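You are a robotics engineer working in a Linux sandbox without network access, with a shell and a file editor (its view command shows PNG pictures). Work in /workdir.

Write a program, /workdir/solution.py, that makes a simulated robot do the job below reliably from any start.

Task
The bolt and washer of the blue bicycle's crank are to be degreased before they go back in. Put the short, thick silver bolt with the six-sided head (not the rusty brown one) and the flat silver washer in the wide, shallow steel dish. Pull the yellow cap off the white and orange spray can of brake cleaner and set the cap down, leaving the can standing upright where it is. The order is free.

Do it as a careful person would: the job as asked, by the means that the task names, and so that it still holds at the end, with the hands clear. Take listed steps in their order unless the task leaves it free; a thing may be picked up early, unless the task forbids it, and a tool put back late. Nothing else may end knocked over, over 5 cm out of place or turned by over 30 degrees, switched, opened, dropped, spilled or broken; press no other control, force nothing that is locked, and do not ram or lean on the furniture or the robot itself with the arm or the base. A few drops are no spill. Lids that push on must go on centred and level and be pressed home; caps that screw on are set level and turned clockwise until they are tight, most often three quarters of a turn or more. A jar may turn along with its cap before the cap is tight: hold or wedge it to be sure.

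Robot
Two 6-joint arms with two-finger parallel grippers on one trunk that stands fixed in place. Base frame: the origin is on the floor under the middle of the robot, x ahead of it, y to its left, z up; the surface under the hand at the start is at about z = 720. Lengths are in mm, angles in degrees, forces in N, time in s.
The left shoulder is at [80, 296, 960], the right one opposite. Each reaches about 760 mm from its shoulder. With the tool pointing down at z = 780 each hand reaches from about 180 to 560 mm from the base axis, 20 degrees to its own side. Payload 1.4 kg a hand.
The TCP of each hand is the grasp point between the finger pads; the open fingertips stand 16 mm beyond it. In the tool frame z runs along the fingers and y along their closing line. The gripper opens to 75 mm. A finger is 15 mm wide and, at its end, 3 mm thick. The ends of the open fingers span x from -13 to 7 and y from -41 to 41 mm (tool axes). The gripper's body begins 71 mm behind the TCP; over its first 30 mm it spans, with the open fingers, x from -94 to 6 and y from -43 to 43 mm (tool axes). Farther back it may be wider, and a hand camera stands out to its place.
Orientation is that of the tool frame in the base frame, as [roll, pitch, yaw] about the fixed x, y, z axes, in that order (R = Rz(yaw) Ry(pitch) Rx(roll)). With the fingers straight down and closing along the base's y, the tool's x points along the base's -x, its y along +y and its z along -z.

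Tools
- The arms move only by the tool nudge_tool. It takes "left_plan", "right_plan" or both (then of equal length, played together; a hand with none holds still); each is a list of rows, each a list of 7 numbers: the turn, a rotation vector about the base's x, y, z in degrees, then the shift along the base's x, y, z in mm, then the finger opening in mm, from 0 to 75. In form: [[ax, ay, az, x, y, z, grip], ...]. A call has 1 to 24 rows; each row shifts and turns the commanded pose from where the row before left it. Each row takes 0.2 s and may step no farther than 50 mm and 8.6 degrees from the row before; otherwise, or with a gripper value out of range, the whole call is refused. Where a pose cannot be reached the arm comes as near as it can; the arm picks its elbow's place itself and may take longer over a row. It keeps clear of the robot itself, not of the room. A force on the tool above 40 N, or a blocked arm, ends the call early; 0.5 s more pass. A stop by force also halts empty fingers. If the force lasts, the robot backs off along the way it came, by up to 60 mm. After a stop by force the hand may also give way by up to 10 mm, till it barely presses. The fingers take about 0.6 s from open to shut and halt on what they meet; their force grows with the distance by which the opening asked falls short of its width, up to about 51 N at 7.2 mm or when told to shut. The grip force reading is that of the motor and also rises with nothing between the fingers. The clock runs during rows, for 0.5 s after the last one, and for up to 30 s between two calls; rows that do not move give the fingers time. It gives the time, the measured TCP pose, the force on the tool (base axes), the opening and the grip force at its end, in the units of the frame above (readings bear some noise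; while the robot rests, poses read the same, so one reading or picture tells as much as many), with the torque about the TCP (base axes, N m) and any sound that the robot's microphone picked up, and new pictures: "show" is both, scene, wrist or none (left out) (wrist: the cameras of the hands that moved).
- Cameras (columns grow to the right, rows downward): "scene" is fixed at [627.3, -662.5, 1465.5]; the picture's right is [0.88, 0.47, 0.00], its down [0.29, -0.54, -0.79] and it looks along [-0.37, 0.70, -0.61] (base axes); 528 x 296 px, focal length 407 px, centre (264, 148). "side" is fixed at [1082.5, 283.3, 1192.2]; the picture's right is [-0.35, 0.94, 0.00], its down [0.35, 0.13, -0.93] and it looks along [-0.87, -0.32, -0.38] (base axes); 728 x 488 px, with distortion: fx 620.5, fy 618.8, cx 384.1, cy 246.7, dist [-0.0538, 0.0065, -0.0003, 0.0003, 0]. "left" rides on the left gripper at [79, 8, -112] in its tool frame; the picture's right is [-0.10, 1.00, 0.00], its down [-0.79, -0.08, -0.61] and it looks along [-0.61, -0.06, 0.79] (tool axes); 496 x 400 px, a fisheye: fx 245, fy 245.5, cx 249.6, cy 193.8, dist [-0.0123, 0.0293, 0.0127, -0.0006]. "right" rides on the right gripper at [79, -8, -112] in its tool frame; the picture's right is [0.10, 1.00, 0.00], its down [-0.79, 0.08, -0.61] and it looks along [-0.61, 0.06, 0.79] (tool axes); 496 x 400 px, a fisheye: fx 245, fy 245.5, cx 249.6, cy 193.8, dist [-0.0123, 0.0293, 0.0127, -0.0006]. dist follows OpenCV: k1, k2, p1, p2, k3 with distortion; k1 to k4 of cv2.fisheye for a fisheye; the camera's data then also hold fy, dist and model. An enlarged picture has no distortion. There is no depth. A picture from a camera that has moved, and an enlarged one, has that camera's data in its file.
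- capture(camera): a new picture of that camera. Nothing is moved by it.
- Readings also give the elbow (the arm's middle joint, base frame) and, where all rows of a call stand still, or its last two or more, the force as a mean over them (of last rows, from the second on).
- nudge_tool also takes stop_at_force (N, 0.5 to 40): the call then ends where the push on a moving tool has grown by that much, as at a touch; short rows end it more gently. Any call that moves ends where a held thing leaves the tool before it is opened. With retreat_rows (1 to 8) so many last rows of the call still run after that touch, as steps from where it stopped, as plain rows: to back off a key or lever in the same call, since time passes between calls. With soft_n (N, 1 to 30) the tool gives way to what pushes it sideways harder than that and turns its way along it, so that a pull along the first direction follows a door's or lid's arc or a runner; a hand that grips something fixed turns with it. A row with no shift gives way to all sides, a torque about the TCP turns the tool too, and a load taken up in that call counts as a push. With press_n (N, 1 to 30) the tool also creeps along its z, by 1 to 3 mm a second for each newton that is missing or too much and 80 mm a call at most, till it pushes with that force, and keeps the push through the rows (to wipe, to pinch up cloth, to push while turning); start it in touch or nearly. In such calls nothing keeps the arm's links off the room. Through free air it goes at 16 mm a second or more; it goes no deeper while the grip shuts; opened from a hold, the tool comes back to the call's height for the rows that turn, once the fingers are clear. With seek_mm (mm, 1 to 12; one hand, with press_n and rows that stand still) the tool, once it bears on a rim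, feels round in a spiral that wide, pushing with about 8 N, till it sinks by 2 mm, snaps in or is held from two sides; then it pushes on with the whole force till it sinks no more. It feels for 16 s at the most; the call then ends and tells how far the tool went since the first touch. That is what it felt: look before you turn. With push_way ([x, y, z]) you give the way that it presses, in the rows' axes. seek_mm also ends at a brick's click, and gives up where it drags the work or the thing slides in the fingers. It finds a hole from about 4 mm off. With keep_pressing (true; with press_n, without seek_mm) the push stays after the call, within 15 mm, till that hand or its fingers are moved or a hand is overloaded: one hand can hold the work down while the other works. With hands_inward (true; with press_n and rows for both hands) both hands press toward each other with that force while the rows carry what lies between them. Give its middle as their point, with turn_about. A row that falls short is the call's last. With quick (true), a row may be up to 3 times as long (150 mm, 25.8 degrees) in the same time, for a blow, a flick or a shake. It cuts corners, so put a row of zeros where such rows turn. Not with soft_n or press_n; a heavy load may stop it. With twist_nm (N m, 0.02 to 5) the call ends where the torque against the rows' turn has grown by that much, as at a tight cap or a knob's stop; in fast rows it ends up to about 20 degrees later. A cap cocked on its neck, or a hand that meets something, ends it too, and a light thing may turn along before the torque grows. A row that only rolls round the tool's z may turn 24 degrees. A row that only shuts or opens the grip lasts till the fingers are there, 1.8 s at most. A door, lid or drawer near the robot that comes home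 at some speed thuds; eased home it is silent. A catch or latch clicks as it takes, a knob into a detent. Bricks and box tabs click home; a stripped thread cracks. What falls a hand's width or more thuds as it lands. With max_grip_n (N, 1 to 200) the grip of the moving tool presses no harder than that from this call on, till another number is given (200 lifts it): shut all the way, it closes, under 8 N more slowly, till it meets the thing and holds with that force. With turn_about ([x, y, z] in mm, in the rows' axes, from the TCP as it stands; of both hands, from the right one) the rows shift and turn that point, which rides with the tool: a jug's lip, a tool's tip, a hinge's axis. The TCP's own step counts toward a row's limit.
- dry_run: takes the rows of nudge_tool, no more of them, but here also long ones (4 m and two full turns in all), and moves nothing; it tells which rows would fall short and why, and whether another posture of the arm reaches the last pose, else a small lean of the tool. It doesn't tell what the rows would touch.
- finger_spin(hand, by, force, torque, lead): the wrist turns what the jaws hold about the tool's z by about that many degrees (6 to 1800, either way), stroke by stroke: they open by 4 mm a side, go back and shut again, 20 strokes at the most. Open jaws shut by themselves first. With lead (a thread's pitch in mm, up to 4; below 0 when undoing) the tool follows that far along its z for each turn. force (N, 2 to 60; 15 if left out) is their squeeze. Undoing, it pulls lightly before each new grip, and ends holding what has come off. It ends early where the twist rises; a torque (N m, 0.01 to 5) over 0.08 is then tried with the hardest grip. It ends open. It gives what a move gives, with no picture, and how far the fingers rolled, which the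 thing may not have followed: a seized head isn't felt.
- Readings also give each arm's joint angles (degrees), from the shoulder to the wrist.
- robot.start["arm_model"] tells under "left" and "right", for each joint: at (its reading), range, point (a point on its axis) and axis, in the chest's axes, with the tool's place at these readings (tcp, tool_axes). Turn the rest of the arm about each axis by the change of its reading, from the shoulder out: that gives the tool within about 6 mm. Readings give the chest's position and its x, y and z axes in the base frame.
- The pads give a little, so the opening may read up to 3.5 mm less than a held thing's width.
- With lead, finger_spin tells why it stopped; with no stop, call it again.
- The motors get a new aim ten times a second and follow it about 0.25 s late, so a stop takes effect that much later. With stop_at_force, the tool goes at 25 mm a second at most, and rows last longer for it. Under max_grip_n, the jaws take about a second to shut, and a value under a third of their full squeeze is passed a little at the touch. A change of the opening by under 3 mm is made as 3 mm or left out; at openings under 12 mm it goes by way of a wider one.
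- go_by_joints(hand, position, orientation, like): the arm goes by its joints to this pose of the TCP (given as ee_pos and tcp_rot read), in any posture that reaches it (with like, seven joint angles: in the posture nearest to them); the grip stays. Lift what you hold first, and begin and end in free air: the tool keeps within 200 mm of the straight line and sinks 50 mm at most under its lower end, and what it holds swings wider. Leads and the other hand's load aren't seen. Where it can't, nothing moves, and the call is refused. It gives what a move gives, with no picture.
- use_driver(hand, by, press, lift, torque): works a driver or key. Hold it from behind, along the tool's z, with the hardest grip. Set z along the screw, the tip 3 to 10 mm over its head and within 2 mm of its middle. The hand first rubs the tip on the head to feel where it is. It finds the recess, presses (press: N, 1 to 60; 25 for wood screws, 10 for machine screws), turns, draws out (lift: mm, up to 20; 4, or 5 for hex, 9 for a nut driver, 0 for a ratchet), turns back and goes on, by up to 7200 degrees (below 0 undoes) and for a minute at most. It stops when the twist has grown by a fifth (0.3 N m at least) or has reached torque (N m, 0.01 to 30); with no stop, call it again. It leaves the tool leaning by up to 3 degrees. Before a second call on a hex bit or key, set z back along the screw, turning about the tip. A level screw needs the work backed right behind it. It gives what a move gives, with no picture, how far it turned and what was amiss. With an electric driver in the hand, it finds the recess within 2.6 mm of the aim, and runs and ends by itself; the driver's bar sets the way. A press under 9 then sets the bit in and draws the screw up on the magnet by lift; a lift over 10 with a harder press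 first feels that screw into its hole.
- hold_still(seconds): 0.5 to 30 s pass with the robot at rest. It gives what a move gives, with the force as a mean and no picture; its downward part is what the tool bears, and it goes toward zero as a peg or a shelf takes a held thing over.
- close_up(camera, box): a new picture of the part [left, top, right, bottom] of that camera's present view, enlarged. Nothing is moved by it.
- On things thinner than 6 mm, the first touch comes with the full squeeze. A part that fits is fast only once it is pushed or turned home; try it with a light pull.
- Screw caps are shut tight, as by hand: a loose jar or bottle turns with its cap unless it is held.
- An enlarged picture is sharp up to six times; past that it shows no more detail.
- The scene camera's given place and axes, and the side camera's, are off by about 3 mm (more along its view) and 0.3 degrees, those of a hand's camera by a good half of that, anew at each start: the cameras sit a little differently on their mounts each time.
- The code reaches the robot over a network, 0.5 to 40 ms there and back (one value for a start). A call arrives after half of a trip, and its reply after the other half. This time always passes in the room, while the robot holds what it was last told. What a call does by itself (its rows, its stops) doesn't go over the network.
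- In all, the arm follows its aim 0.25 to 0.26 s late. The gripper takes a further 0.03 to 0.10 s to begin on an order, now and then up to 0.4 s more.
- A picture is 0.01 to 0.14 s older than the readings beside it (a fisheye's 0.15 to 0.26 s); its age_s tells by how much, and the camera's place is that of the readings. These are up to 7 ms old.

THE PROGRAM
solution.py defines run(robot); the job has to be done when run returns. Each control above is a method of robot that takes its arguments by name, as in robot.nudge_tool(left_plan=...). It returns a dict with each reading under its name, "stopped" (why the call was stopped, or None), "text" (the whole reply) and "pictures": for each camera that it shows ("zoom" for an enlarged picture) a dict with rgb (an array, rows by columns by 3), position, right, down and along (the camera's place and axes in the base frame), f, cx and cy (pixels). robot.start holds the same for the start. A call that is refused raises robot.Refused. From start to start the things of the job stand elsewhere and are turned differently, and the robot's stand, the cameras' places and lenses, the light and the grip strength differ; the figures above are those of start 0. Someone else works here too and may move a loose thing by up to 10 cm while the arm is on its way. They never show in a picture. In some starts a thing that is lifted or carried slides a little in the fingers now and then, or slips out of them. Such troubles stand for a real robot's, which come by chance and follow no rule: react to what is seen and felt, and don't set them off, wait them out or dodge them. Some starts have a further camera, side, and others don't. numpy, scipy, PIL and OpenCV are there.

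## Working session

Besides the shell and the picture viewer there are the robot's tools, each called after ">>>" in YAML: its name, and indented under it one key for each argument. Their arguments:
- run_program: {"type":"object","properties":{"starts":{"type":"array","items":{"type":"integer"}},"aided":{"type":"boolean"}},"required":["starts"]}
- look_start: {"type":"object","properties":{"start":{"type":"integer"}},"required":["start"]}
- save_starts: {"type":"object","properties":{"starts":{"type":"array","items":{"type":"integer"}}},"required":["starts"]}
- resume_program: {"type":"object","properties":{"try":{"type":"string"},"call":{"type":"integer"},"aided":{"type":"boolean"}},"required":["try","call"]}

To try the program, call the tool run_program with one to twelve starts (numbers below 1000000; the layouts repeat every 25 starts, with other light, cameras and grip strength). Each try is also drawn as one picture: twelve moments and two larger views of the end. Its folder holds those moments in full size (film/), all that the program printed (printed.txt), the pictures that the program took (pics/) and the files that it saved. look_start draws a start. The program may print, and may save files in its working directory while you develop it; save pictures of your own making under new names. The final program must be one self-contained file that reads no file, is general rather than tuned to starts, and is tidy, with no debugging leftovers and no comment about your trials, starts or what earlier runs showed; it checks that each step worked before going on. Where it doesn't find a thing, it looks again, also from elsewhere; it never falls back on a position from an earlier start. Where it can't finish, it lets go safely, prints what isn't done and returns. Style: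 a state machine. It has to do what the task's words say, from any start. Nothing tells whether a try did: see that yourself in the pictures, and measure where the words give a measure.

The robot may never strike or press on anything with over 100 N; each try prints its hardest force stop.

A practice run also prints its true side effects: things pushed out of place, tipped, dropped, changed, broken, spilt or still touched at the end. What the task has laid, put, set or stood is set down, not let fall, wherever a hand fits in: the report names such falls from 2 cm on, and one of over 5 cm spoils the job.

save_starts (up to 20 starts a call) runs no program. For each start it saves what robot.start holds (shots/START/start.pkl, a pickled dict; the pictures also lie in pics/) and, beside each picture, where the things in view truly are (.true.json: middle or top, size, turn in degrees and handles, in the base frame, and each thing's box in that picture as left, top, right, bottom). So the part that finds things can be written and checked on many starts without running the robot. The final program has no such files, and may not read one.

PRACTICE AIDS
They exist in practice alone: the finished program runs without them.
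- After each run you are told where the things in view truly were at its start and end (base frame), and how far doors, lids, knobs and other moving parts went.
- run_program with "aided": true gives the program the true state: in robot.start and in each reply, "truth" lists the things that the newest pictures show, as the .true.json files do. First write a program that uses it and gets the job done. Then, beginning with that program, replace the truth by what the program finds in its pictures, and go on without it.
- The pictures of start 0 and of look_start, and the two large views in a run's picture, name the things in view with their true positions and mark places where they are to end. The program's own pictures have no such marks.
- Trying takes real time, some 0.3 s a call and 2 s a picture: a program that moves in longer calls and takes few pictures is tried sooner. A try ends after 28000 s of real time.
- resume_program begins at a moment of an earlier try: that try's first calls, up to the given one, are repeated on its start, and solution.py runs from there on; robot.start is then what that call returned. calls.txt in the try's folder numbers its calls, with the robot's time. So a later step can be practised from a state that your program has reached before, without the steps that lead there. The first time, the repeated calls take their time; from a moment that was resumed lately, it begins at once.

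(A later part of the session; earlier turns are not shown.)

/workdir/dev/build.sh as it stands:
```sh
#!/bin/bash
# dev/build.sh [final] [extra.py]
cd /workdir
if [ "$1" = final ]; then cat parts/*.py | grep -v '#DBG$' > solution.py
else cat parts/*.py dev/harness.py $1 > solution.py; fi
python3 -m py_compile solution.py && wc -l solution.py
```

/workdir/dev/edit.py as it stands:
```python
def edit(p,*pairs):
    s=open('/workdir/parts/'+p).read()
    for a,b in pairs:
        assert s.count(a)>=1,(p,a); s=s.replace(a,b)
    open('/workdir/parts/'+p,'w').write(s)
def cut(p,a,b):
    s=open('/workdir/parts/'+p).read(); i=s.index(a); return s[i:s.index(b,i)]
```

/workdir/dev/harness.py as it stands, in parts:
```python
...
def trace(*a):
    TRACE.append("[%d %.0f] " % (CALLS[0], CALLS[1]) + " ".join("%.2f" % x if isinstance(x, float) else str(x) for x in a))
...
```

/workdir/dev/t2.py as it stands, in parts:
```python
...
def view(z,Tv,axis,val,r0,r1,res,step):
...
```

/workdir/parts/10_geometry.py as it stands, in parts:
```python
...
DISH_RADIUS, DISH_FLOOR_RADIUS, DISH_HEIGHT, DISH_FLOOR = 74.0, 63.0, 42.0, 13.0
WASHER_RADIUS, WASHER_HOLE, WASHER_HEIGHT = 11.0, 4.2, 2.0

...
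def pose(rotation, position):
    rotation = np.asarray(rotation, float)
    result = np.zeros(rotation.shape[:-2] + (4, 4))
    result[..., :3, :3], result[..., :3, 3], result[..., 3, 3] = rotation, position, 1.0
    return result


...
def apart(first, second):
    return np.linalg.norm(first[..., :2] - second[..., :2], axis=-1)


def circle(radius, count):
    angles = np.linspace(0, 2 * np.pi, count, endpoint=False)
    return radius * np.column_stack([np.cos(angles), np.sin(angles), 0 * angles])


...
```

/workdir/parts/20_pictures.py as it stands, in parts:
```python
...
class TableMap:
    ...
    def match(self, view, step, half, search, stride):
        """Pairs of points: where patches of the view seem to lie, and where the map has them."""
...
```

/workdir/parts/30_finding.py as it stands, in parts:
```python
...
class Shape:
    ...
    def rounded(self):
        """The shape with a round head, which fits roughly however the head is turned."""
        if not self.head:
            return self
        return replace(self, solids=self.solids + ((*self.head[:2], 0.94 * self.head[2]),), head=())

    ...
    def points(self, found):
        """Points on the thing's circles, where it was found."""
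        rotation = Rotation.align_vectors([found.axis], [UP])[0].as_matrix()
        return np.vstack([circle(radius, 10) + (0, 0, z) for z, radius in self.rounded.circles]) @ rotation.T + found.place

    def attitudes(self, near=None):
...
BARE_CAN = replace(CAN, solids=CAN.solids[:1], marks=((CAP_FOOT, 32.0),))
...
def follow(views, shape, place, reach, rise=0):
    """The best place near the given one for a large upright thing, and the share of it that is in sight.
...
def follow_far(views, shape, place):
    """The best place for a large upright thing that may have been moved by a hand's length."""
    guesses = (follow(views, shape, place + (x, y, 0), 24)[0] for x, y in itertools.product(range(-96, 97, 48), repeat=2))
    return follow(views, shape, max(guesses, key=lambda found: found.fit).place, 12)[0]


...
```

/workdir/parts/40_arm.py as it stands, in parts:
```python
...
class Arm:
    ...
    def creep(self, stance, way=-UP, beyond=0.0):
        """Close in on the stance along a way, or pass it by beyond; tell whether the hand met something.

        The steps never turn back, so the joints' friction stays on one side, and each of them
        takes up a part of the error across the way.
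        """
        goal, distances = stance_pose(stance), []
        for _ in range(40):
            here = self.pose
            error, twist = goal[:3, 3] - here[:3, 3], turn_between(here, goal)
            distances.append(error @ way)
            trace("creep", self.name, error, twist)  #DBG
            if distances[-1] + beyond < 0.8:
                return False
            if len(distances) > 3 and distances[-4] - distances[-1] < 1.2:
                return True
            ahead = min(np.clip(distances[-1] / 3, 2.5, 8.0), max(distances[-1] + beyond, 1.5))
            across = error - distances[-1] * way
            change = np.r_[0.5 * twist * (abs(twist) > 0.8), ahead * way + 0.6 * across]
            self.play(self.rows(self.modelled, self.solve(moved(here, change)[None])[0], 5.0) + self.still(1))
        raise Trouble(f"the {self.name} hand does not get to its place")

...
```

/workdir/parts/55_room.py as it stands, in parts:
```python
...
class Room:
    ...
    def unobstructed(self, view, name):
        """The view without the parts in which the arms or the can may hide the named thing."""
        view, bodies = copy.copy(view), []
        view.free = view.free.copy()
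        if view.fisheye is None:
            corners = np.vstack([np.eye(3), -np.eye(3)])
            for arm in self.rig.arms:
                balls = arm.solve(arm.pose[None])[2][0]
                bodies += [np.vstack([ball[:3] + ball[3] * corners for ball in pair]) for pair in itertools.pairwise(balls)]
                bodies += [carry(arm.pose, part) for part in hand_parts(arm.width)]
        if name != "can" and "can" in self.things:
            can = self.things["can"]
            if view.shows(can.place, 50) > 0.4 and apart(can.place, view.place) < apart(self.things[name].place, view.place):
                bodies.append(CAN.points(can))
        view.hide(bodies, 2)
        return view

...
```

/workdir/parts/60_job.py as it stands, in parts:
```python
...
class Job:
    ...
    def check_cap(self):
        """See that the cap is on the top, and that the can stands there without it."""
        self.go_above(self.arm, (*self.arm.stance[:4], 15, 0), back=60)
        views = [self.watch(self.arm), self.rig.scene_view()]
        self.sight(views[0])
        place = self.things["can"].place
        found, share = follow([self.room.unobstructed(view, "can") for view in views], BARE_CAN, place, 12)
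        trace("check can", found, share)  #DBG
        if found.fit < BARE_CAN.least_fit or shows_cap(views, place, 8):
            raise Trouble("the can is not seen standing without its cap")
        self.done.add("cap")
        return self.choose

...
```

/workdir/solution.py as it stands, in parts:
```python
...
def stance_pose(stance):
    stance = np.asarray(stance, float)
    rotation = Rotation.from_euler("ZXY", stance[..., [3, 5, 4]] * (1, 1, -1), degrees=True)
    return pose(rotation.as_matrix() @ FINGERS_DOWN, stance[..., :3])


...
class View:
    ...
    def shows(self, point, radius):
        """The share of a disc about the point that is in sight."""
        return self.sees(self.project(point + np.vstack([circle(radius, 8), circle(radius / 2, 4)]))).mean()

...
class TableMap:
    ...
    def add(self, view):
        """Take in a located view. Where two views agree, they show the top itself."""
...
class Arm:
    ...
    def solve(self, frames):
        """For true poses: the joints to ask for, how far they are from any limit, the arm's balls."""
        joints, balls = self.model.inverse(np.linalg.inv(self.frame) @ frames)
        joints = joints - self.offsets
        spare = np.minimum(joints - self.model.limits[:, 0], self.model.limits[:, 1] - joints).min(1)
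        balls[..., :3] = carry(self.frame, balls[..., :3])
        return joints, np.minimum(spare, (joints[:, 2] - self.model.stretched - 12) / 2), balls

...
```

View /tmp/v.png

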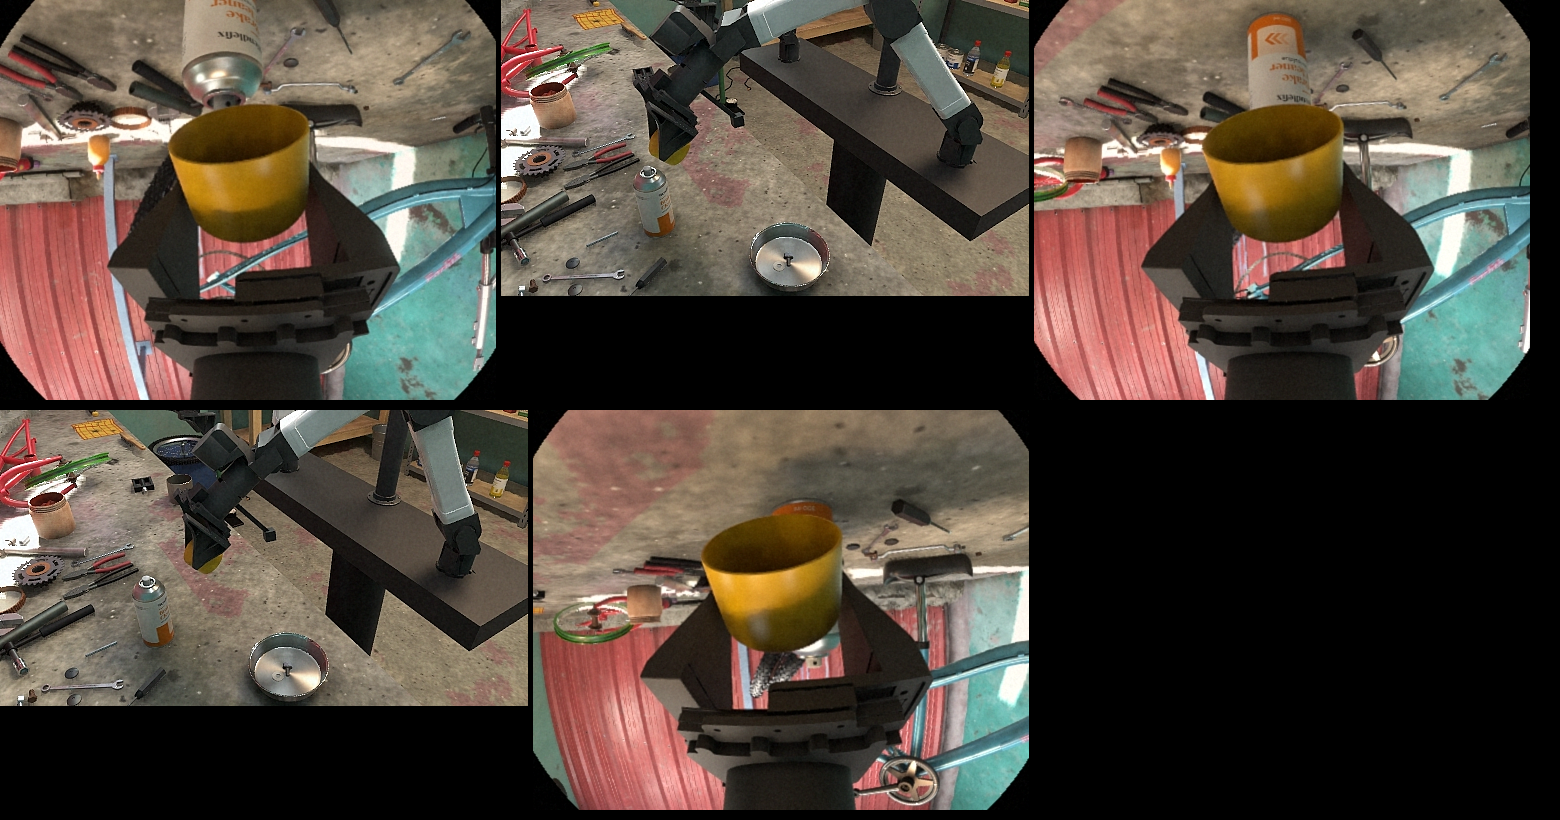

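```bash
cd /workdir; ls runs/046_start137/pics | awk -F_ '$1>=617 && $1<=645' | grep png | tr '\n' ' '; grep -n "" runs/046_start137/trace.txt | awk -F'[][ ]' '$2>=620' | grep -E "STATE|seek|sight|TROUBLE" | cut -c1-200 | head -30
```

```text
617_left.png 618_scene.png 634_left.png 635_scene.png 636_scene.png 640_left.png 641_scene.png 643_right.png 644_scene.png 858:[626 611] STATE survey
889:[683 634] seek on can <[592.6  32.5 873.5][0.12 0.12 0.98] fit 0.00> [-26.1  -1.8  65.5]
890:[683 634] seek cap <[481.9  98.8 743. ] fit 0.86> 17 False
891:[683 634] STATE choose
892:[683 634] STATE plan_pick
895:[683 634] STATE approach
908:[690 650] sight cap <[481.9  98.8 743. ] fit 0.85> [0. 0. 0.] 1
914:[693 652] sight cap <[481.9  98.8 743. ] fit 0.86> [0. 0. 0.] 1
915:[693 652] STATE descend
932:[701 659] sight cap <[481.9  98.8 743. ] fit 0.84> [0. 0. 0.] 1
950:[709 668] STATE pinch
953:[710 669] STATE lift_cap
984:[725 685] STATE carry
995:[730 690] STATE set_down
1025:[745 708] STATE check_cap
1031:[749 710] sight cap <[405.   97.1 743. ] fit 0.85> [ 2.7  -1.8   3.55] 1
1033:[749 710] STATE choose
1034:[749 710] STATE finish
```

```bash
cd /workdir; python3 - <<'E'
from PIL import Image
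fs=['634_left','635_scene','636_scene']
ims=[Image.open(f'runs/046_start137/pics/{f}.png').convert('RGB') for f in fs]
out=Image.new('RGB',(1560,410))
x=y=0
for i,im in enumerate(ims):
    out.paste(im,(x,y)); x+=im.width+5
out.save('/tmp/v.png')
E
ls runs/046_start137/ runs/046_start137/film
```

```text
runs/046_start137/:
calls.txt
film
film.png
log.pkl
pics
printed.txt
solution.py
trace.txt

runs/046_start137/film:
00_0s.png
01_147s.png
02_275s.png
03_378s.png
04_482s.png
05_517s.png
06_584s.png
07_612s.png
08_627s.png
09_648s.png
10_686s.png
11_714s.png
```

View /tmp/v.png

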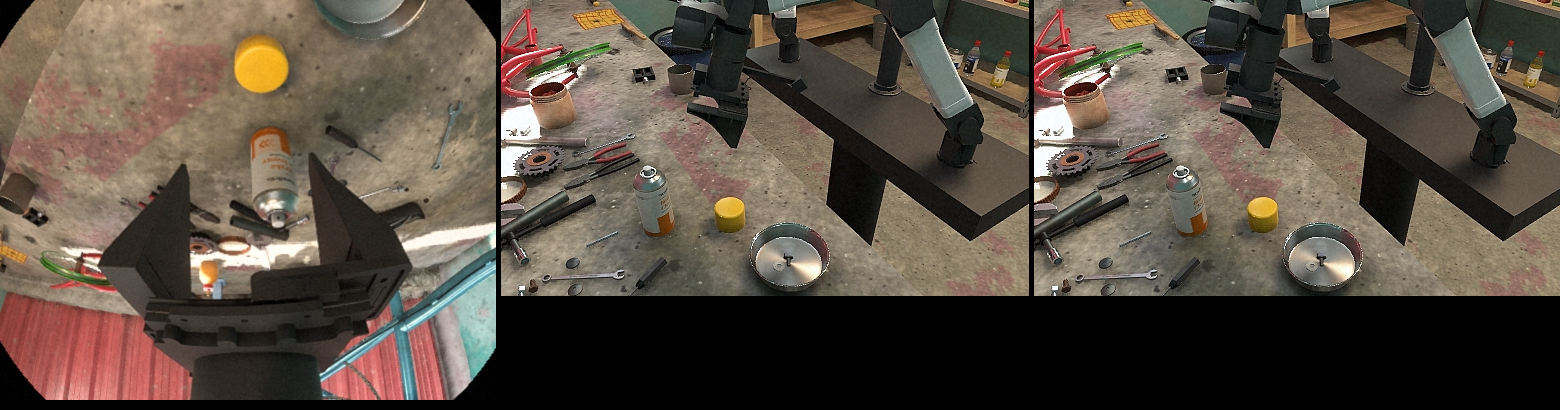

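```bash
cd /workdir; cat > /tmp/cr.py <<'E'
import glob,re,numpy as np
n=0;diff=0
for f in sorted(glob.glob('runs/04[2-6]_*/trace.txt')):
    seq=[];state=None
    L=open(f).read().splitlines()
    seqs=[]
    last=None
    for l in L:
        m=re.match(r'\[(\d+) \d+\] creep (\w+) \[(.*?)\]',l)
        if m:
            e=np.array(m.group(3).split(),float); c=int(m.group(1))
            if seq and (c!=seq[-1][0]+1): seqs.append((state0,seq)); seq=[]
            if not seq: state0=state
            seq.append((c,e))
        elif 'STATE' in l:
            state=l.split()[-1]
    if seq: seqs.append((state0,seq))
    for st,seq in seqs:
        E=np.array([e for _,e in seq])
        if st in('hold_can','grip_cap'):
            w=E[0].copy(); w[2]=0; w/=np.linalg.norm(w)
        elif st=='lift_cap': w=np.array([0,0,1.])
        else: w=np.array([0,0,-1.])
        d=E@w
        ah=np.clip(d/3,2.5,8)
        n+=1
        for i in range(3,len(d)-1):
            if d[i-3]-d[i]<max(1.2,0.2*ah[i-3:i].sum()):
                diff+=1; print(f[5:18],st,seq[0][0],i,len(d),d.round(1)); break
print(n,diff)
E
python3 /tmp/cr.py | cut -c1-260
```

```text
042_start124/ set_down 122 12 14 [48.4 40.8 33.6 25.5 17.2 11.7  7.8  4.9  2.9  0.  -0.7 -0.9 -1.3 -1.6]
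042_start124/ set_down 195 11 13 [47.4 40.4 32.9 24.2 15.9 11.3  7.1  4.7  2.1  1.3  1.1  0.8  0.5]
042_start124/ hold_can 229 8 17 [28.9 22.4 16.4 10.5  7.4  4.3  2.3  0.4 38.8 31.1 23.5 15.7 10.6  6.
  4.   1.9 -0.7]
042_start124/ grip_cap 248 8 16 [28.1 20.3 12.9  8.2  5.1  3.2  1.  -0.  37.5 30.5 23.  14.8  8.9  5.7
  3.3  0.3]
043_start110/ set_down 197 12 14 [47.7 40.6 33.2 27.6 18.9 12.1  8.5  5.2  3.   0.4 -0.6 -0.7 -0.8 -0.9]
043_start110/ hold_can 380 7 16 [17.9 15.8 10.   7.5  4.6  2.9  0.5 41.3 33.2 25.2 17.1 11.3  7.2  4.3
  1.5  0.5]
043_start110/ grip_cap 398 7 16 [28.  20.2 12.9  8.1  5.9  3.2  0.5 37.3 28.6 21.1 14.3  8.1  6.4  3.8
  2.  -0.4]
043_start113/ hold_can 309 7 17 [22.6 18.3 10.5  5.5  3.2  1.2 -0.1 41.3 33.9 26.1 19.5 13.   8.5  6.
  3.4  1.8  0.2]
043_start113/ grip_cap 328 8 16 [31.  24.6 17.3 11.1  6.3  4.3  3.2 -0.3 35.5 28.2 19.3 13.1  8.4  6.8
  2.3  0.5]
043_start131/ hold_can 223 8 17 [26.8 22.  14.6 10.2  6.   4.1  2.  -0.1 38.5 30.5 22.  15.  10.2  6.1
  3.9  1.8  0.3]
043_start131/ grip_cap 242 8 17 [30.1 22.5 14.5  9.8  6.3  4.9  1.7  0.3 39.7 32.  24.2 16.2 10.3  7.7
  5.   2.8 -0.3]
043_start132/ hold_can 218 7 16 [22.8 17.8 12.3  7.9  5.2  2.   0.3 38.8 31.  22.  16.  10.2  6.8  3.8
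  2.2 -0.7]
043_start132/ grip_cap 236 7 16 [19.2 12.7  9.5  6.9  4.3  0.9 -0.9 35.9 29.8 22.9 15.6 10.1  6.2  3.9
  1.7 -0.6]
043_start141/ hold_can 225 8 17 [24.2 21.8 13.4  8.8  5.7  2.9  1.  -0.4 38.3 29.5 21.1 14.4  8.5  6.6
  3.9  1.9  0.5]
043_start141/ grip_cap 244 7 16 [30.  22.  14.   9.6  7.3  4.6  0.7 37.6 30.5 23.  14.5 10.   5.9  3.3
  1.5  0.5]
043_start144/ hold_can 230 7 16 [21.5 17.3 11.9  7.   4.7  2.7 -0.2 39.7 32.1 23.8 15.   9.8  6.7  4.
  1.9  0. ]
043_start144/ grip_cap 248 7 16 [27.4 21.2 13.7  7.9  5.1  1.9  0.3 37.3 29.1 21.8 15.2  9.7  6.8  4.8
  2.3 -0.5]
044_start115/ descend 109 7 9 [14.6  8.4  5.3  2.6 -0.1 -1.  -1.2 -1.4 -1.5]
044_start115/ hold_can 234 8 17 [19.6 18.3 13.4  8.7  6.2  2.8  1.1 -0.8 41.6 33.6 25.6 17.2 11.1  7.5
  4.8  1.8 -0.4]
044_start115/ grip_cap 253 8 17 [30.6 23.8 15.  10.8  7.1  3.5  2.1 -0.3 36.4 27.8 19.2 13.   7.5  5.9
  3.7  0.8 -0.9]
044_start117/ hold_can 229 8 17 [24.7 21.6 14.   8.6  6.2  3.9  1.6 -0.5 37.4 28.7 21.8 13.7  9.6  6.1
  3.1  1.2  0.4]
044_start117/ grip_cap 248 7 16 [27.4 19.7 12.2  9.1  5.9  3.6  0.3 37.6 30.  23.  15.4  9.7  6.6  4.1
  1.  -0.8]
044_start117/ set_down 293 11 13 [50.5 43.3 35.2 27.  19.  13.   7.4  4.9  1.8  0.4  0.4  0.5  0.4]
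044_start118/ set_down 186 12 14 [38.1 35.3 32.7 22.6 16.2 10.4  7.3  4.4  2.6  0.1 -0.4 -0.8 -1.1 -1.5]
044_start118/ hold_can 218 8 17 [23.2 19.3 13.6  8.5  5.4  3.3  1.2 -0.6 37.9 28.8 21.8 14.   9.4  6.6
  4.5  1.9 -0.1]
044_start118/ grip_cap 237 7 15 [25.5 18.  12.2  8.5  5.   2.7  0.8 38.3 29.8 21.7 15.9  9.7  6.1  2.8
  0.3]
044_start120/ set_down 236 12 14 [48.5 43.5 34.6 26.6 18.4 12.8  8.3  5.8  2.9  0.7 -0.2 -0.6 -0.8 -0.6]
044_start120/ hold_can 336 8 17 [22.7 18.5 11.2  8.1  5.2  2.9  1.5  0.3 35.7 28.6 21.1 13.4  8.8  6.3
  3.9  1.7 -0.3]
044_start120/ grip_cap 355 8 16 [31.1 22.1 15.6  9.8  6.6  3.9  1.  -0.  36.7 29.  21.2 15.2  9.8  6.2
  3.4 -0.2]
044_start122/ hold_can 230 7 16 [22.5 19.7 13.   8.4  5.2  3.2  0.7 41.4 33.5 25.3 17.4 11.2  7.   5.5
  2.2 -0. ]
044_start122/ grip_cap 248 8 18 [30.3 21.1 14.5  9.4  5.4  3.3  1.5 -0.3 38.7 30.6 22.9 15.4 10.1  6.6
  4.   1.7  0.8 -1.3]
045_start125/ hold_can 388 7 16 [23.9 21.7 14.1  9.3  5.5  3.   0.6 41.  33.3 25.7 16.6 11.1  7.6  5.7
  1.9  0.7]
045_start125/ grip_cap 406 8 16 [33.8 25.6 16.5 11.   6.1  4.   1.6  0.4 38.4 29.  21.5 14.2  9.1  5.6
  3.5  0.8]
045_start126/ hold_can 231 7 16 [18.7 17.3 11.   7.3  4.8  2.2 -0.1 40.6 31.8 24.3 15.9 10.5  7.3  4.
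  1.8  0.6]
045_start126/ grip_cap 249 9 18 [31.4 22.9 14.6  9.8  7.   4.   1.2  1.2 -1.6 35.6 27.7 18.5 11.9  7.2
  5.3  3.6  1.2 -0.7]
045_start127/ descend 126 9 11 [21.6 20.7 16.2  9.8  5.4  1.4 -0.5 -1.4 -1.5 -1.7 -1.8]
045_start127/ hold_can 260 7 16 [24.7 19.3 12.4  8.4  4.9  2.5  0.4 41.6 32.6 24.9 16.9 11.8  8.7  6.1
  3.5  0.2]
045_start127/ grip_cap 278 8 17 [28.6 20.1 12.9  8.2  6.4  3.6  0.9 -0.8 36.6 28.6 20.7 12.4  8.7  6.7
  4.9  2.1 -0.1]
045_start127/ set_down 327 11 13 [48.1 37.8 30.9 22.9 14.2  9.5  5.5  4.6  1.7  0.4  0.6  0.4  0.3]
045_start128/ hold_can 222 8 17 [22.4 19.6 13.4  9.7  5.8  3.8  0.9 -0.4 38.  30.  21.8 14.   9.7  6.4
  4.3  2.6 -0.1]
045_start128/ grip_cap 241 8 17 [31.7 21.4 16.5 10.6  6.7  4.1  0.8 -0.6 37.1 29.  21.6 14.  10.1  6.4
  3.8  1.1 -0.2]
045_start129/ hold_can 223 7 16 [22.4 18.6 12.3  8.5  5.7  3.7  0.8 38.9 30.2 22.5 14.7 10.2  6.9  4.2
  1.2 -0.2]
045_start129/ grip_cap 241 8 17 [26.4 18.5 12.3  8.   5.6  3.2  0.8 -0.9 37.1 30.6 22.6 14.7  9.9  6.7
  3.9  1.2 -0.3]
045_start130/ hold_can 218 8 17 [27.8 22.9 15.5  8.8  7.1  5.4  1.9  0.7 42.6 34.2 26.9 18.7 12.   7.6
  4.8  2.8 -0.7]
045_start130/ grip_cap 237 9 17 [35.5 31.2 22.3 15.2  9.6  6.6  4.2  1.7 -0.6 28.3 20.6 13.7 10.1  5.9
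  3.5  1.6 -0.3]
045_start133/ descend 106 7 9 [12.7  8.3  4.7  3.2 -0.  -1.5 -1.5 -1.5 -1.5]
045_start133/ hold_can 216 8 17 [25.8 20.6 14.   9.4  6.5  3.8  1.  -0.2 39.8 31.7 24.  15.8 10.9  7.4
  5.1  2.5  0.3]
045_start133/ grip_cap 235 8 16 [30.4 22.7 15.  10.   6.7  3.5  1.4 -0.7 35.2 28.4 21.4 14.3  9.7  6.5
  2.9  0.4]
045_start133/ set_down 279 10 12 [48.2 41.8 32.7 26.2 18.1 11.6  7.   2.5  1.3  0.9  1.1  1.2]
046_start134/ hold_can 334 8 17 [24.3 18.6 12.8  8.2  6.   2.8  0.9  0.1 39.8 31.1 22.9 15.2 10.8  6.7
  4.6  2.1 -0.3]
046_start134/ grip_cap 353 8 16 [27.8 20.2 14.3  9.8  6.6  4.5  1.1 -0.  36.4 28.3 20.5 12.7  8.9  5.9
  3.2  0.4]
046_start134/ set_down 407 8 10 [48.6 39.8 32.5 23.5 15.9  9.4  8.6  8.4  8.   7.6]
046_start136/ hold_can 445 7 16 [19.4 15.7 10.5  6.8  4.6  1.9  0.6 43.1 34.7 26.7 18.4 12.9  8.6  5.7
  3.   0.3]
046_start136/ grip_cap 463 8 17 [28.7 21.  16.2  9.1  6.7  4.6  2.3  0.2 37.4 29.2 21.6 14.3  9.7  5.8
  3.2  1.1  0.2]
046_start136/ hold_can 569 8 17 [21.8 18.8 11.9  8.6  5.9  3.9  1.7  0.2 40.8 31.6 24.4 15.5 10.6  7.5
  4.7  2.7 -0.5]
046_start136/ grip_cap 588 7 16 [26.4 23.  14.9  9.9  5.9  2.9  0.4 38.6 31.1 22.8 15.4 10.6  6.5  3.6
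  0.8 -0.5]
046_start137/ hold_can 436 7 16 [21.1 17.2 12.4  8.1  5.8  2.8  0.3 39.6 31.8 23.5 15.2 10.8  6.7  3.7
  1.4  0.3]
046_start137/ grip_cap 454 7 16 [24.3 19.9 11.7  8.   5.   3.   0.2 39.3 31.6 23.2 15.2 10.9  6.2  4.8
  1.4  0.5]
046_start137/ descend 570 12 21 [ 44.4  42.1  33.9  24.5  18.2  11.6   8.    2.9  -0.6 -64.  -63.4 -60.3
 -57.7 -50.  -46.8 -35.8 -25.3 -19.5 -10.2  -2.2   1.4]
046_start137/ descend 701 12 24 [ 44.7  35.6  27.8  21.   14.4   9.2   5.8   3.5  -0.9 -69.6 -67.4 -60.7
 -57.4 -50.9 -43.8 -36.5 -28.1 -19.4 -13.   -8.9  -5.8  -3.6  -1.3   1.2]
046_start139/ hold_can 510 8 17 [21.1 18.7 14.1  9.2  6.2  4.6  1.8  0.7 40.6 30.5 23.8 15.3 10.7  7.2
  4.9  2.3 -0.9]
046_start139/ grip_cap 529 8 17 [29.8 22.5 14.2  9.6  6.1  3.6  2.1 -0.7 37.1 28.8 21.7 13.5  8.7  6.1
  2.7  1.5 -0.6]
046_start139/ descend 644 14 24 [ 56.2  49.8  40.2  30.3  25.4  16.9  10.7   9.3   7.1   5.6   0.6 -67.7
 -61.9 -57.3 -51.9 -39.7 -38.5 -30.2 -22.1 -16.   -9.8  -6.6  -3.9   0. ]
046_start146/ hold_can 335 8 18 [22.4 16.7 11.2  7.4  6.1  3.4  0.7 -0.2 40.3 32.3 24.2 16.2 10.2  7.3
  5.   2.   1.5 -0.6]
046_start146/ grip_cap 355 8 17 [26.7 18.  12.8  8.   5.2  2.7  0.6 -0.5 38.8 31.7 23.8 16.1 11.4  7.4
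  5.7  2.5  0.5]
046_start148/ hold_can 439 8 17 [22.8 18.9 12.2  8.3  5.7  3.6  1.1 -0.7 39.5 31.3 23.3 15.9 10.   5.9
  3.9  1.   0.5]
046_start148/ grip_cap 458 8 16 [28.1 19.1 12.5  8.3  5.5  3.1  1.6 -0.2 37.6 29.7 23.  15.7  9.4  5.9
  3.2  0.7]
046_start148/ descend 580 14 24 [ 44.5  37.2  29.5  21.9  16.4  13.1   8.6   7.    5.3   2.2   0.8 -66.5
 -63.4 -57.6 -52.6 -43.4 -36.1 -28.5 -18.9 -12.8  -8.6  -5.9  -4.7   0.2]
046_start148/ set_down 613 12 15 [46.3 38.1 30.3 21.9 14.1  8.6  5.1  2.5  0.9 -0.9 -1.2 -1.7 -2.2 -2.5
 -2.7]
046_start155/ descend 272 7 9 [23.1 15.7 11.2  7.3  6.2  6.   5.5  5.   4.8]
046_start155/ hold_can 424 8 17 [27.2 21.6 14.1  9.4  5.9  3.9  1.4 -0.1 38.1 30.6 22.6 15.5  9.9  6.4
  4.2  1.7 -0. ]
046_start155/ grip_cap 443 7 16 [23.6 17.2 11.9  7.7  4.8  2.1  0.7 36.4 28.6 20.3 13.4  9.   5.1  3.7
  1.5 -0.6]
046_start155/ hold_can 550 7 16 [21.5 17.1 11.8  7.8  4.8  2.7  0.1 38.2 29.2 21.5 14.6  9.8  5.5  3.4
  1.1 -0.6]
046_start155/ grip_cap 568 8 16 [24.4 20.6 12.8  8.9  6.3  3.1  1.5 -0.2 37.3 29.4 21.1 14.5  9.5  5.8
  4.   0.7]
046_start160/ descend 105 8 10 [12.   7.1  4.9  2.6  2.  -0.6 -1.6 -1.7 -1.9 -2. ]
046_start160/ set_down 234 11 13 [45.6 38.3 30.6 24.8 20.1 12.8  8.4  5.   1.2 -0.1 -0.  -0.  -0.4]
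046_start160/ hold_can 513 7 16 [24.9 21.9 13.2  8.4  5.9  3.5  0.6 40.8 33.5 25.5 16.2 11.4  7.7  4.8
  2.4  0.1]
046_start160/ grip_cap 531 7 16 [28.4 21.  13.1  8.8  5.5  2.8  0.4 38.5 29.4 21.1 14.3 10.1  6.6  3.9
  2.2 -0.5]
046_start160/ descend 649 14 25 [ 43.4  37.5  27.9  22.6  17.3  12.9   9.8   5.2   5.2   1.4   0.6 -67.6
 -65.2 -60.4 -49.8 -44.7 -34.7 -29.8 -19.2 -15.   -8.   -7.4  -2.8  -2.3
   1.6]
046_start160/ set_down 683 13 15 [52.  42.8 35.6 27.2 19.5 12.3  8.5  5.3  2.5 -0.8 -2.8 -3.5 -4.  -4.2
 -4.1]
321 80
```

```bash
cd /workdir; python3 - <<'E'
exec(open('dev/edit.py').read())
edit('40_arm.py',
("goal, distances = stance_pose(stance), []","goal, distances, steps = stance_pose(stance), [], []"),
("""            if len(distances) > 3 and distances[-4] - distances[-1] < 1.2:
                return True
            ahead = min(np.clip(distances[-1] / 3, 2.5, 8.0), max(distances[-1] + beyond, 1.5))
            across = error - distances[-1] * way
            change = np.r_[0.5 * twist * (abs(twist) > 0.8), ahead * way + 0.6 * across]
""","""            if len(steps) >= 3 and distances[-4] - distances[-1] < max(1.2, 0.2 * sum(steps[-3:])):
                return True
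            steps.append(min(np.clip(distances[-1] / 3, 2.5, 8.0), max(distances[-1] + beyond, 1.5)))
            across = error - distances[-1] * way
            change = np.r_[0.5 * twist * (abs(twist) > 0.8), steps[-1] * way + 0.6 * across]
"""))
E
dev/build.sh final; awk 'length>120{print FILENAME": "FNR": "length}' solution.py; python3 -m pyflakes solution.py 2>&1 | head; grep -nE "trace|keep\(|DBG|pickle|open\(" solution.py
python3 - <<'E'
import ast,re
src=open('/workdir/solution.py').read()
t=ast.parse(src)
names=set()
for n in ast.walk(t):
    if isinstance(n,(ast.FunctionDef,ast.ClassDef)): names.add(n.name)
    if isinstance(n,ast.Name) and isinstance(n.ctx,ast.Store): names.add(n.id)
    if isinstance(n,ast.Attribute) and isinstance(n.ctx,ast.Store): names.add(n.attr)
    if isinstance(n,ast.alias): names.add(n.asname or n.name)
for k in sorted(names):
    if len(re.findall(r'\b'+re.escape(k)+r'\b',src))<2: print('unused',k)
# locals stored, never loaded
for f in ast.walk(t):
    if isinstance(f,ast.FunctionDef):
        st={n.id for n in ast.walk(f) if isinstance(n,ast.Name) and isinstance(n.ctx,ast.Store)}|{a.arg for a in f.args.args}
        ld={n.id for n in ast.walk(f) if isinstance(n,ast.Name) and isinstance(n.ctx,ast.Load)}
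        u=st-ld-{'_','self'}
        if u: print(f.name,u)
E
```

```text
1812 solution.py
solution.py: 390: 123
solution.py: 566: 122
solution.py: 1171: 124
solution.py: 1175: 125
python3.13: No module named pyflakes
unused WASHER_HEIGHT
check_cap {'share'}
```

```bash
cd /workdir; python3 - <<'E'
exec(open('dev/edit.py').read())
edit('10_geometry.py',("WASHER_RADIUS, WASHER_HOLE, WASHER_HEIGHT = 11.0, 4.2, 2.0","WASHER_RADIUS, WASHER_HOLE = 11.0, 4.2"))
edit('30_finding.py',
("""        return np.vstack([circle(radius, 10) + (0, 0, z) for z, radius in self.rounded.circles]) @ rotation.T + found.place
""","""        points = np.vstack([circle(radius, 10) + (0, 0, z) for z, radius in self.rounded.circles])
        return points @ rotation.T + found.place
"""),
("""    guesses = (follow(views, shape, place + (x, y, 0), 24)[0] for x, y in itertools.product(range(-96, 97, 48), repeat=2))
""","""    shifts = itertools.product(range(-96, 97, 48), repeat=2)
    guesses = (follow(views, shape, place + (x, y, 0), 24)[0] for x, y in shifts)
"""))
edit('55_room.py',
("""                balls = arm.solve(arm.pose[None])[2][0]
                bodies += [np.vstack([ball[:3] + ball[3] * corners for ball in pair]) for pair in itertools.pairwise(balls)]
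""","""                balls = [ball[:3] + ball[3] * corners for ball in arm.solve(arm.pose[None])[2][0]]
                bodies += [np.vstack(pair) for pair in itertools.pairwise(balls)]
"""),
("""            if view.shows(can.place, 50) > 0.4 and apart(can.place, view.place) < apart(self.things[name].place, view.place):
""","""            nearer = apart(can.place, view.place) < apart(self.things[name].place, view.place)
            if nearer and view.shows(can.place, 50) > 0.4:
"""))
edit('60_job.py',
("""        found, share = follow([self.room.unobstructed(view, "can") for view in views], BARE_CAN, place, 12)
        trace("check can", found, share)  #DBG
""","""        found, _ = follow([self.room.unobstructed(view, "can") for view in views], BARE_CAN, place, 12)
        trace("check can", found)  #DBG
"""))
E
dev/build.sh final; awk 'length>120{print FILENAME": "FNR": "length}' solution.py; grep -n -B3 -A3 "^class Rig" solution.py; grep -n "^# ---" solution.py; grep -n "#" solution.py | grep -v "# ---"; python3 - <<'E'
s=open('/workdir/solution.py').read()
import re
print([m.start() for m in re.finditer(r'\n\n\n\n',s)], repr(s[-60:]))
E
```

```text
1815 solution.py
934-        return place
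935-
936-
937:class Rig:
938-    """The robot with its newest readings, its two arms and its cameras."""
939-
940-    def __init__(self, robot):
43:# ---------------------------------------------------------------------------------- geometry
115:# ---------------------------------------------------------------------------------- pictures
346:# ---------------------------------------------------------------------------------- finding things
665:# ---------------------------------------------------------------------------------- the arms
1022:# ---------------------------------------------------------------------------------- planning
1250:# ---------------------------------------------------------------------------------- the job
[] '\n        return None\n\n\ndef run(robot):\n    Job(robot).run()\n'
```

>>> run_program:
  starts: [200,201,202,203,204,205,206,207]

```text
start 200: the program ran to its end; ended at 413 s after 405 calls; force stops 0; side effects: none; picture: runs/047_start200/film.png
truly, at the start (base frame, mm): crank bolt middle [431.0, -80.0, 732.0], turned -37.0 degrees; parts dish middle [476.0, 260.0, 741.0], turned -91.0 degrees; 22 mm washer middle [327.0, 11.0, 721.0], turned -163.0 degrees; brake cleaner can middle [448.0, 107.0, 801.0], turned -168.0 degrees; lid middle [448.0, 107.0, 873.0], turned -168.0 degrees; open tin middle [330.0, -490.0, 757.0], turned -90.0 degrees; pedal middle [413.0, -641.0, 730.0], turned -10.0 degrees; pedal platform middle [410.0, -654.0, 730.0], turned to 0.0 degrees (shut 0.0, open 360.0)
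truly, at the end (base frame, mm): crank bolt middle [484.0, 256.0, 742.0], turned 81.0 degrees; parts dish middle [476.0, 260.0, 741.0], turned -91.0 degrees; 22 mm washer middle [458.0, 259.0, 735.0], turned -127.0 degrees; brake cleaner can middle [449.0, 107.0, 801.0], turned -168.0 degrees; open tin middle [330.0, -490.0, 757.0], turned -90.0 degrees; lid middle [373.0, 159.0, 743.0], turned -106.0 degrees; pedal middle [413.0, -641.0, 730.0], turned -10.0 degrees; pedal platform middle [410.0, -654.0, 730.0], turned to 0.0 degrees (shut 0.0, open 360.0); 13 mm spanner middle [641.0, -290.0, 723.0], turned -177.0 degrees
truly, parts that move: pedal platform turns from 0 (shut) to 360 (open) degrees: 0 at the start, 0 to 0 on the way, 0 at the end; pliers handle turns from 0 (shut) to 28 (open) degrees: 0 at the start, 0 to 0 on the way, 0 at the end; pliers handle turns from 0 (shut) to 28 (open) degrees: 0 at the start, 0 to 0 on the way, 0 at the end; pliers handle turns from 0 (shut) to 28 (open) degrees: 0 at the start, 0 to 0 on the way, 0 at the end
approach: the bolt is not where it was

start 201: the program ran to its end; ended at 312 s after 315 calls; force stops 0; side effects: none; picture: runs/047_start201/film.png
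truly, at the start (base frame, mm): crank bolt middle [336.0, -286.0, 732.0], turned -34.0 degrees; parts dish middle [479.0, 221.0, 741.0], turned 99.0 degrees; 22 mm washer middle [296.0, 190.0, 721.0], turned -43.0 degrees; brake cleaner can middle [489.0, -81.0, 801.0], turned -46.0 degrees; lid middle [489.0, -81.0, 873.0], turned -46.0 degrees; screwdriver middle [658.0, 160.0, 728.0], turned -152.0 degrees; pliers handle middle [627.0, -214.0, 725.0], turned to 0.0 degrees (shut 0.0, open 28.0); black pliers middle [625.0, -225.0, 725.0], turned 10.0 degrees; pliers handle middle [618.0, -270.0, 726.0], turned to 0.0 degrees (shut 0.0, open 28.0); 13 mm spanner middle [591.0, -340.0, 723.0], turned -177.0 degrees; red pliers middle [623.0, -292.0, 726.0], turned 2.0 degrees
truly, at the end (base frame, mm): crank bolt middle [501.0, 221.0, 746.0], turned 21.0 degrees; parts dish middle [479.0, 221.0, 741.0], turned 100.0 degrees; 22 mm washer middle [464.0, 221.0, 735.0], turned -11.0 degrees; brake cleaner can middle [490.0, -81.0, 801.0], turned -46.0 degrees; open tin middle [280.0, -540.0, 757.0], turned -90.0 degrees; lid middle [441.0, -176.0, 743.0], turned -120.0 degrees; pedal middle [363.0, -691.0, 730.0], turned -10.0 degrees; 13 mm spanner middle [591.0, -340.0, 723.0], turned -177.0 degrees; pedal platform middle [360.0, -704.0, 730.0], turned to 0.0 degrees (shut 0.0, open 360.0); red pliers middle [623.0, -292.0, 726.0], turned 2.0 degrees; pliers handle middle [618.0, -270.0, 726.0], turned to 0.0 degrees (shut 0.0, open 28.0); grease brush middle [338.0, 748.0, 726.0], turned -6.0 degrees
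truly, parts that move: pliers handle turns from 0 (shut) to 28 (open) degrees: 0 at the start, 0 to 0 on the way, 0 at the end; pliers handle turns from 0 (shut) to 28 (open) degrees: 0 at the start, 0 to 0 on the way, 0 at the end; pedal platform turns from 0 (shut) to 360 (open) degrees: 0 at the start, 0 to 0 on the way, 0 at the end; pliers handle turns from 0 (shut) to 28 (open) degrees: 0 at the start, 0 to 0 on the way, 0 at the end

start 202: the program ran to its end; ended at 326 s after 323 calls; force stops 0; side effects: none; picture: runs/047_start202/film.png
truly, at the start (base frame, mm): crank bolt middle [359.0, -163.0, 732.0], turned -7.0 degrees; parts dish middle [378.0, 261.0, 741.0], turned -8.0 degrees; 22 mm washer middle [415.0, 37.0, 721.0], turned 6.0 degrees; brake cleaner can middle [416.0, -100.0, 801.0], turned 93.0 degrees; lid middle [416.0, -100.0, 873.0], turned 93.0 degrees; screwdriver middle [658.0, 160.0, 728.0], turned -152.0 degrees; pliers handle middle [627.0, -214.0, 725.0], turned to 0.0 degrees (shut 0.0, open 28.0); black pliers middle [625.0, -225.0, 725.0], turned 10.0 degrees; pliers handle middle [618.0, -270.0, 726.0], turned to 0.0 degrees (shut 0.0, open 28.0)
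truly, at the end (base frame, mm): crank bolt middle [407.0, 268.0, 742.0], turned 19.0 degrees; parts dish middle [378.0, 261.0, 741.0], turned -8.0 degrees; 22 mm washer middle [362.0, 264.0, 735.0], turned 53.0 degrees; brake cleaner can middle [416.0, -100.0, 801.0], turned 93.0 degrees; open tin middle [280.0, -540.0, 757.0], turned -90.0 degrees; pedal middle [363.0, -691.0, 730.0], turned -10.0 degrees; 13 mm spanner middle [591.0, -340.0, 723.0], turned -177.0 degrees; pedal platform middle [360.0, -704.0, 730.0], turned to 0.0 degrees (shut 0.0, open 360.0); red pliers middle [623.0, -292.0, 726.0], turned 2.0 degrees; pliers handle middle [618.0, -270.0, 726.0], turned to 0.0 degrees (shut 0.0, open 28.0); grease brush middle [338.0, 748.0, 726.0], turned -6.0 degrees; lid middle [561.0, -135.0, 743.0], turned 42.0 degrees
truly, parts that move: pliers handle turns from 0 (shut) to 28 (open) degrees: 0 at the start, 0 to 0 on the way, 0 at the end; pliers handle turns from 0 (shut) to 28 (open) degrees: 0 at the start, 0 to 0 on the way, 0 at the end; pedal platform turns from 0 (shut) to 360 (open) degrees: 0 at the start, 0 to 0 on the way, 0 at the end; pliers handle turns from 0 (shut) to 28 (open) degrees: 0 at the start, 0 to 0 on the way, 0 at the end

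start 203: the program ran to its end; ended at 315 s after 319 calls; force stops 0; side effects: none; picture: runs/047_start203/film.png
truly, at the start (base frame, mm): crank bolt middle [489.0, -175.0, 732.0], turned 123.0 degrees; parts dish middle [436.0, 224.0, 741.0], turned 122.0 degrees; 22 mm washer middle [288.0, 2.0, 721.0], turned 147.0 degrees; brake cleaner can middle [486.0, 63.0, 801.0], turned 3.0 degrees; lid middle [486.0, 63.0, 873.0], turned 3.0 degrees; open tin middle [280.0, -540.0, 757.0], turned -90.0 degrees; pedal middle [363.0, -691.0, 730.0], turned -10.0 degrees; pedal platform middle [360.0, -704.0, 730.0], turned to 0.0 degrees (shut 0.0, open 360.0); 13 mm spanner middle [591.0, -340.0, 723.0], turned -177.0 degrees; screwdriver middle [658.0, 160.0, 728.0], turned -152.0 degrees
truly, at the end (base frame, mm): crank bolt middle [466.0, 215.0, 746.0], turned 170.0 degrees; parts dish middle [436.0, 224.0, 741.0], turned 122.0 degrees; 22 mm washer middle [423.0, 226.0, 735.0], turned 168.0 degrees; brake cleaner can middle [487.0, 64.0, 801.0], turned 4.0 degrees; open tin middle [280.0, -540.0, 757.0], turned -90.0 degrees; pedal middle [363.0, -691.0, 730.0], turned -10.0 degrees; 13 mm spanner middle [591.0, -340.0, 723.0], turned -177.0 degrees; pedal platform middle [360.0, -704.0, 730.0], turned to 0.0 degrees (shut 0.0, open 360.0); lid middle [388.0, 56.0, 743.0], turned 56.0 degrees; red pliers middle [623.0, -292.0, 726.0], turned 2.0 degrees; pliers handle middle [618.0, -270.0, 726.0], turned to 0.0 degrees (shut 0.0, open 28.0); grease brush middle [338.0, 748.0, 726.0], turned -6.0 degrees
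truly, parts that move: pedal platform turns from 0 (shut) to 360 (open) degrees: 0 at the start, 0 to 0 on the way, 0 at the end; pliers handle turns from 0 (shut) to 28 (open) degrees: 0 at the start, 0 to 0 on the way, 0 at the end; pliers handle turns from 0 (shut) to 28 (open) degrees: 0 at the start, 0 to 0 on the way, 0 at the end; pliers handle turns from 0 (shut) to 28 (open) degrees: 0 at the start, 0 to 0 on the way, 0 at the end

start 204: the program ran to its end; ended at 324 s after 326 calls; force stops 0; side effects: none; picture: runs/047_start204/film.png
truly, at the start (base frame, mm): crank bolt middle [379.0, -169.0, 732.0], turned 58.0 degrees; parts dish middle [465.0, 194.0, 741.0], turned -90.0 degrees; 22 mm washer middle [309.0, 74.0, 721.0], turned 132.0 degrees; brake cleaner can middle [523.0, 36.0, 801.0], turned -4.0 degrees; open tin middle [280.0, -540.0, 757.0], turned -90.0 degrees; lid middle [523.0, 36.0, 873.0], turned -4.0 degrees; pedal middle [363.0, -691.0, 730.0], turned -10.0 degrees; pedal platform middle [360.0, -704.0, 730.0], turned to 0.0 degrees (shut 0.0, open 360.0); 13 mm spanner middle [591.0, -340.0, 723.0], turned -177.0 degrees; screwdriver middle [658.0, 160.0, 728.0], turned -152.0 degrees
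truly, at the end (base frame, mm): crank bolt middle [483.0, 195.0, 746.0], turned 98.0 degrees; parts dish middle [465.0, 194.0, 741.0], turned -90.0 degrees; 22 mm washer middle [448.0, 194.0, 735.0], turned 164.0 degrees; brake cleaner can middle [524.0, 37.0, 801.0], turned -4.0 degrees; open tin middle [280.0, -540.0, 757.0], turned -90.0 degrees; pedal middle [363.0, -691.0, 730.0], turned -10.0 degrees; 13 mm spanner middle [591.0, -340.0, 723.0], turned -177.0 degrees; pedal platform middle [360.0, -704.0, 730.0], turned to 0.0 degrees (shut 0.0, open 360.0); red pliers middle [623.0, -292.0, 726.0], turned 2.0 degrees; pliers handle middle [618.0, -270.0, 726.0], turned to 0.0 degrees (shut 0.0, open 28.0); grease brush middle [338.0, 748.0, 726.0], turned -6.0 degrees
truly, parts that move: pedal platform turns from 0 (shut) to 360 (open) degrees: 0 at the start, 0 to 0 on the way, 0 at the end; pliers handle turns from 0 (shut) to 28 (open) degrees: 0 at the start, 0 to 0 on the way, 0 at the end; pliers handle turns from 0 (shut) to 28 (open) degrees: 0 at the start, 0 to 0 on the way, 0 at the end; pliers handle turns from 0 (shut) to 28 (open) degrees: 0 at the start, 0 to 0 on the way, 0 at the end

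start 205: the program ran to its end; ended at 301 s after 312 calls; force stops 0; side effects: none; picture: runs/047_start205/film.png
truly, at the start (base frame, mm): crank bolt middle [458.0, -184.0, 732.0], turned -148.0 degrees; parts dish middle [482.0, 191.0, 741.0], turned -72.0 degrees; 22 mm washer middle [579.0, 36.0, 721.0], turned 146.0 degrees; brake cleaner can middle [674.0, -36.0, 801.0], turned -158.0 degrees; lid middle [674.0, -36.0, 873.0], turned -158.0 degrees
truly, at the end (base frame, mm): crank bolt middle [468.0, 190.0, 746.0], turned -117.0 degrees; parts dish middle [482.0, 191.0, 741.0], turned -72.0 degrees; 22 mm washer middle [504.0, 191.0, 735.0], turned 165.0 degrees; brake cleaner can middle [675.0, -36.0, 801.0], turned -158.0 degrees; open tin middle [380.0, -590.0, 757.0], turned -90.0 degrees; grease brush middle [438.0, 698.0, 726.0], turned -6.0 degrees
truly, parts that move: pliers handle turns from 0 (shut) to 28 (open) degrees: 0 at the start, 0 to 0 on the way, 0 at the end; pliers handle turns from 0 (shut) to 28 (open) degrees: 0 at the start, 0 to 0 on the way, 0 at the end; pliers handle turns from 0 (shut) to 28 (open) degrees: 0 at the start, 0 to 0 on the way, 0 at the end

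start 206: the program ran to its end; ended at 320 s after 305 calls; force stops 0; side effects: none; picture: runs/047_start206/film.png
truly, at the start (base frame, mm): crank bolt middle [393.0, -171.0, 732.0], turned 53.0 degrees; parts dish middle [535.0, 141.0, 741.0], turned 65.0 degrees; 22 mm washer middle [371.0, 121.0, 721.0], turned 101.0 degrees; brake cleaner can middle [477.0, -28.0, 801.0], turned -98.0 degrees; lid middle [477.0, -28.0, 873.0], turned -98.0 degrees
truly, at the end (base frame, mm): crank bolt middle [554.0, 143.0, 746.0], turned 88.0 degrees; parts dish middle [535.0, 141.0, 741.0], turned 65.0 degrees; 22 mm washer middle [517.0, 142.0, 735.0], turned 102.0 degrees; brake cleaner can middle [480.0, -28.0, 801.0], turned -99.0 degrees; open tin middle [380.0, -540.0, 757.0], turned -90.0 degrees; pedal middle [463.0, -691.0, 730.0], turned -10.0 degrees; pedal platform middle [460.0, -704.0, 730.0], turned to 0.0 degrees (shut 0.0, open 360.0)
truly, parts that move: pliers handle turns from 0 (shut) to 28 (open) degrees: 0 at the start, 0 to 0 on the way, 0 at the end; pliers handle turns from 0 (shut) to 28 (open) degrees: 0 at the start, 0 to 0 on the way, 0 at the end; pedal platform turns from 0 (shut) to 360 (open) degrees: 0 at the start, 0 to 0 on the way, 0 at the end; pliers handle turns from 0 (shut) to 28 (open) degrees: 0 at the start, 0 to 0 on the way, 0 at the end

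start 207: the program ran to its end; ended at 327 s after 324 calls; force stops 0; side effects: none; picture: runs/047_start207/film.png
truly, at the start (base frame, mm): crank bolt middle [559.0, -217.0, 732.0], turned 20.0 degrees; parts dish middle [471.0, 198.0, 741.0], turned 155.0 degrees; 22 mm washer middle [389.0, 15.0, 721.0], turned 23.0 degrees; brake cleaner can middle [666.0, -16.0, 801.0], turned 120.0 degrees; open tin middle [380.0, -540.0, 757.0], turned -90.0 degrees; pedal middle [463.0, -691.0, 730.0], turned -10.0 degrees; pedal platform middle [460.0, -704.0, 730.0], turned to 0.0 degrees (shut 0.0, open 360.0); lid middle [666.0, -16.0, 873.0], turned 120.0 degrees
truly, at the end (base frame, mm): crank bolt middle [472.0, 201.0, 745.0], turned 152.0 degrees; parts dish middle [471.0, 198.0, 741.0], turned 155.0 degrees; 22 mm washer middle [452.0, 197.0, 735.0], turned 46.0 degrees; brake cleaner can middle [666.0, -16.0, 801.0], turned 121.0 degrees; open tin middle [380.0, -540.0, 757.0], turned -90.0 degrees; pedal middle [463.0, -691.0, 730.0], turned -10.0 degrees; pedal platform middle [460.0, -704.0, 730.0], turned to 0.0 degrees (shut 0.0, open 360.0)
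truly, parts that move: pedal platform turns from 0 (shut) to 360 (open) degrees: 0 at the start, 0 to 0 on the way, 0 at the end; pliers handle turns from 0 (shut) to 28 (open) degrees: 0 at the start, 0 to 0 on the way, 0 at the end; pliers handle turns from 0 (shut) to 28 (open) degrees: 0 at the start, 0 to 0 on the way, 0 at the end; pliers handle turns from 0 (shut) to 28 (open) degrees: 0 at the start, 0 to 0 on the way, 0 at the end
```

```bash
cd /workdir; cat > dev/ends.py <<'E'
import sys,glob
from PIL import Image,ImageDraw
ds=sorted(glob.glob(sys.argv[1]))
ims=[]
for d in ds:
    f=sorted(glob.glob(d+'/film/*.png'))[-1]
    im=Image.open(f).convert('RGB'); 
    im=im.resize((640,int(im.height*640/im.width)))
    ImageDraw.Draw(im).text((5,5),d[-8:],fill=(255,255,0)); ims.append(im)
h=max(i.height for i in ims)
out=Image.new('RGB',(1920,h*((len(ims)+2)//3)))
for i,im in enumerate(ims): out.paste(im,(640*(i%3),h*(i//3)))
out.save('/tmp/v.png')
E
python3 dev/ends.py 'runs/047_*'
```

```text
(no output)
```

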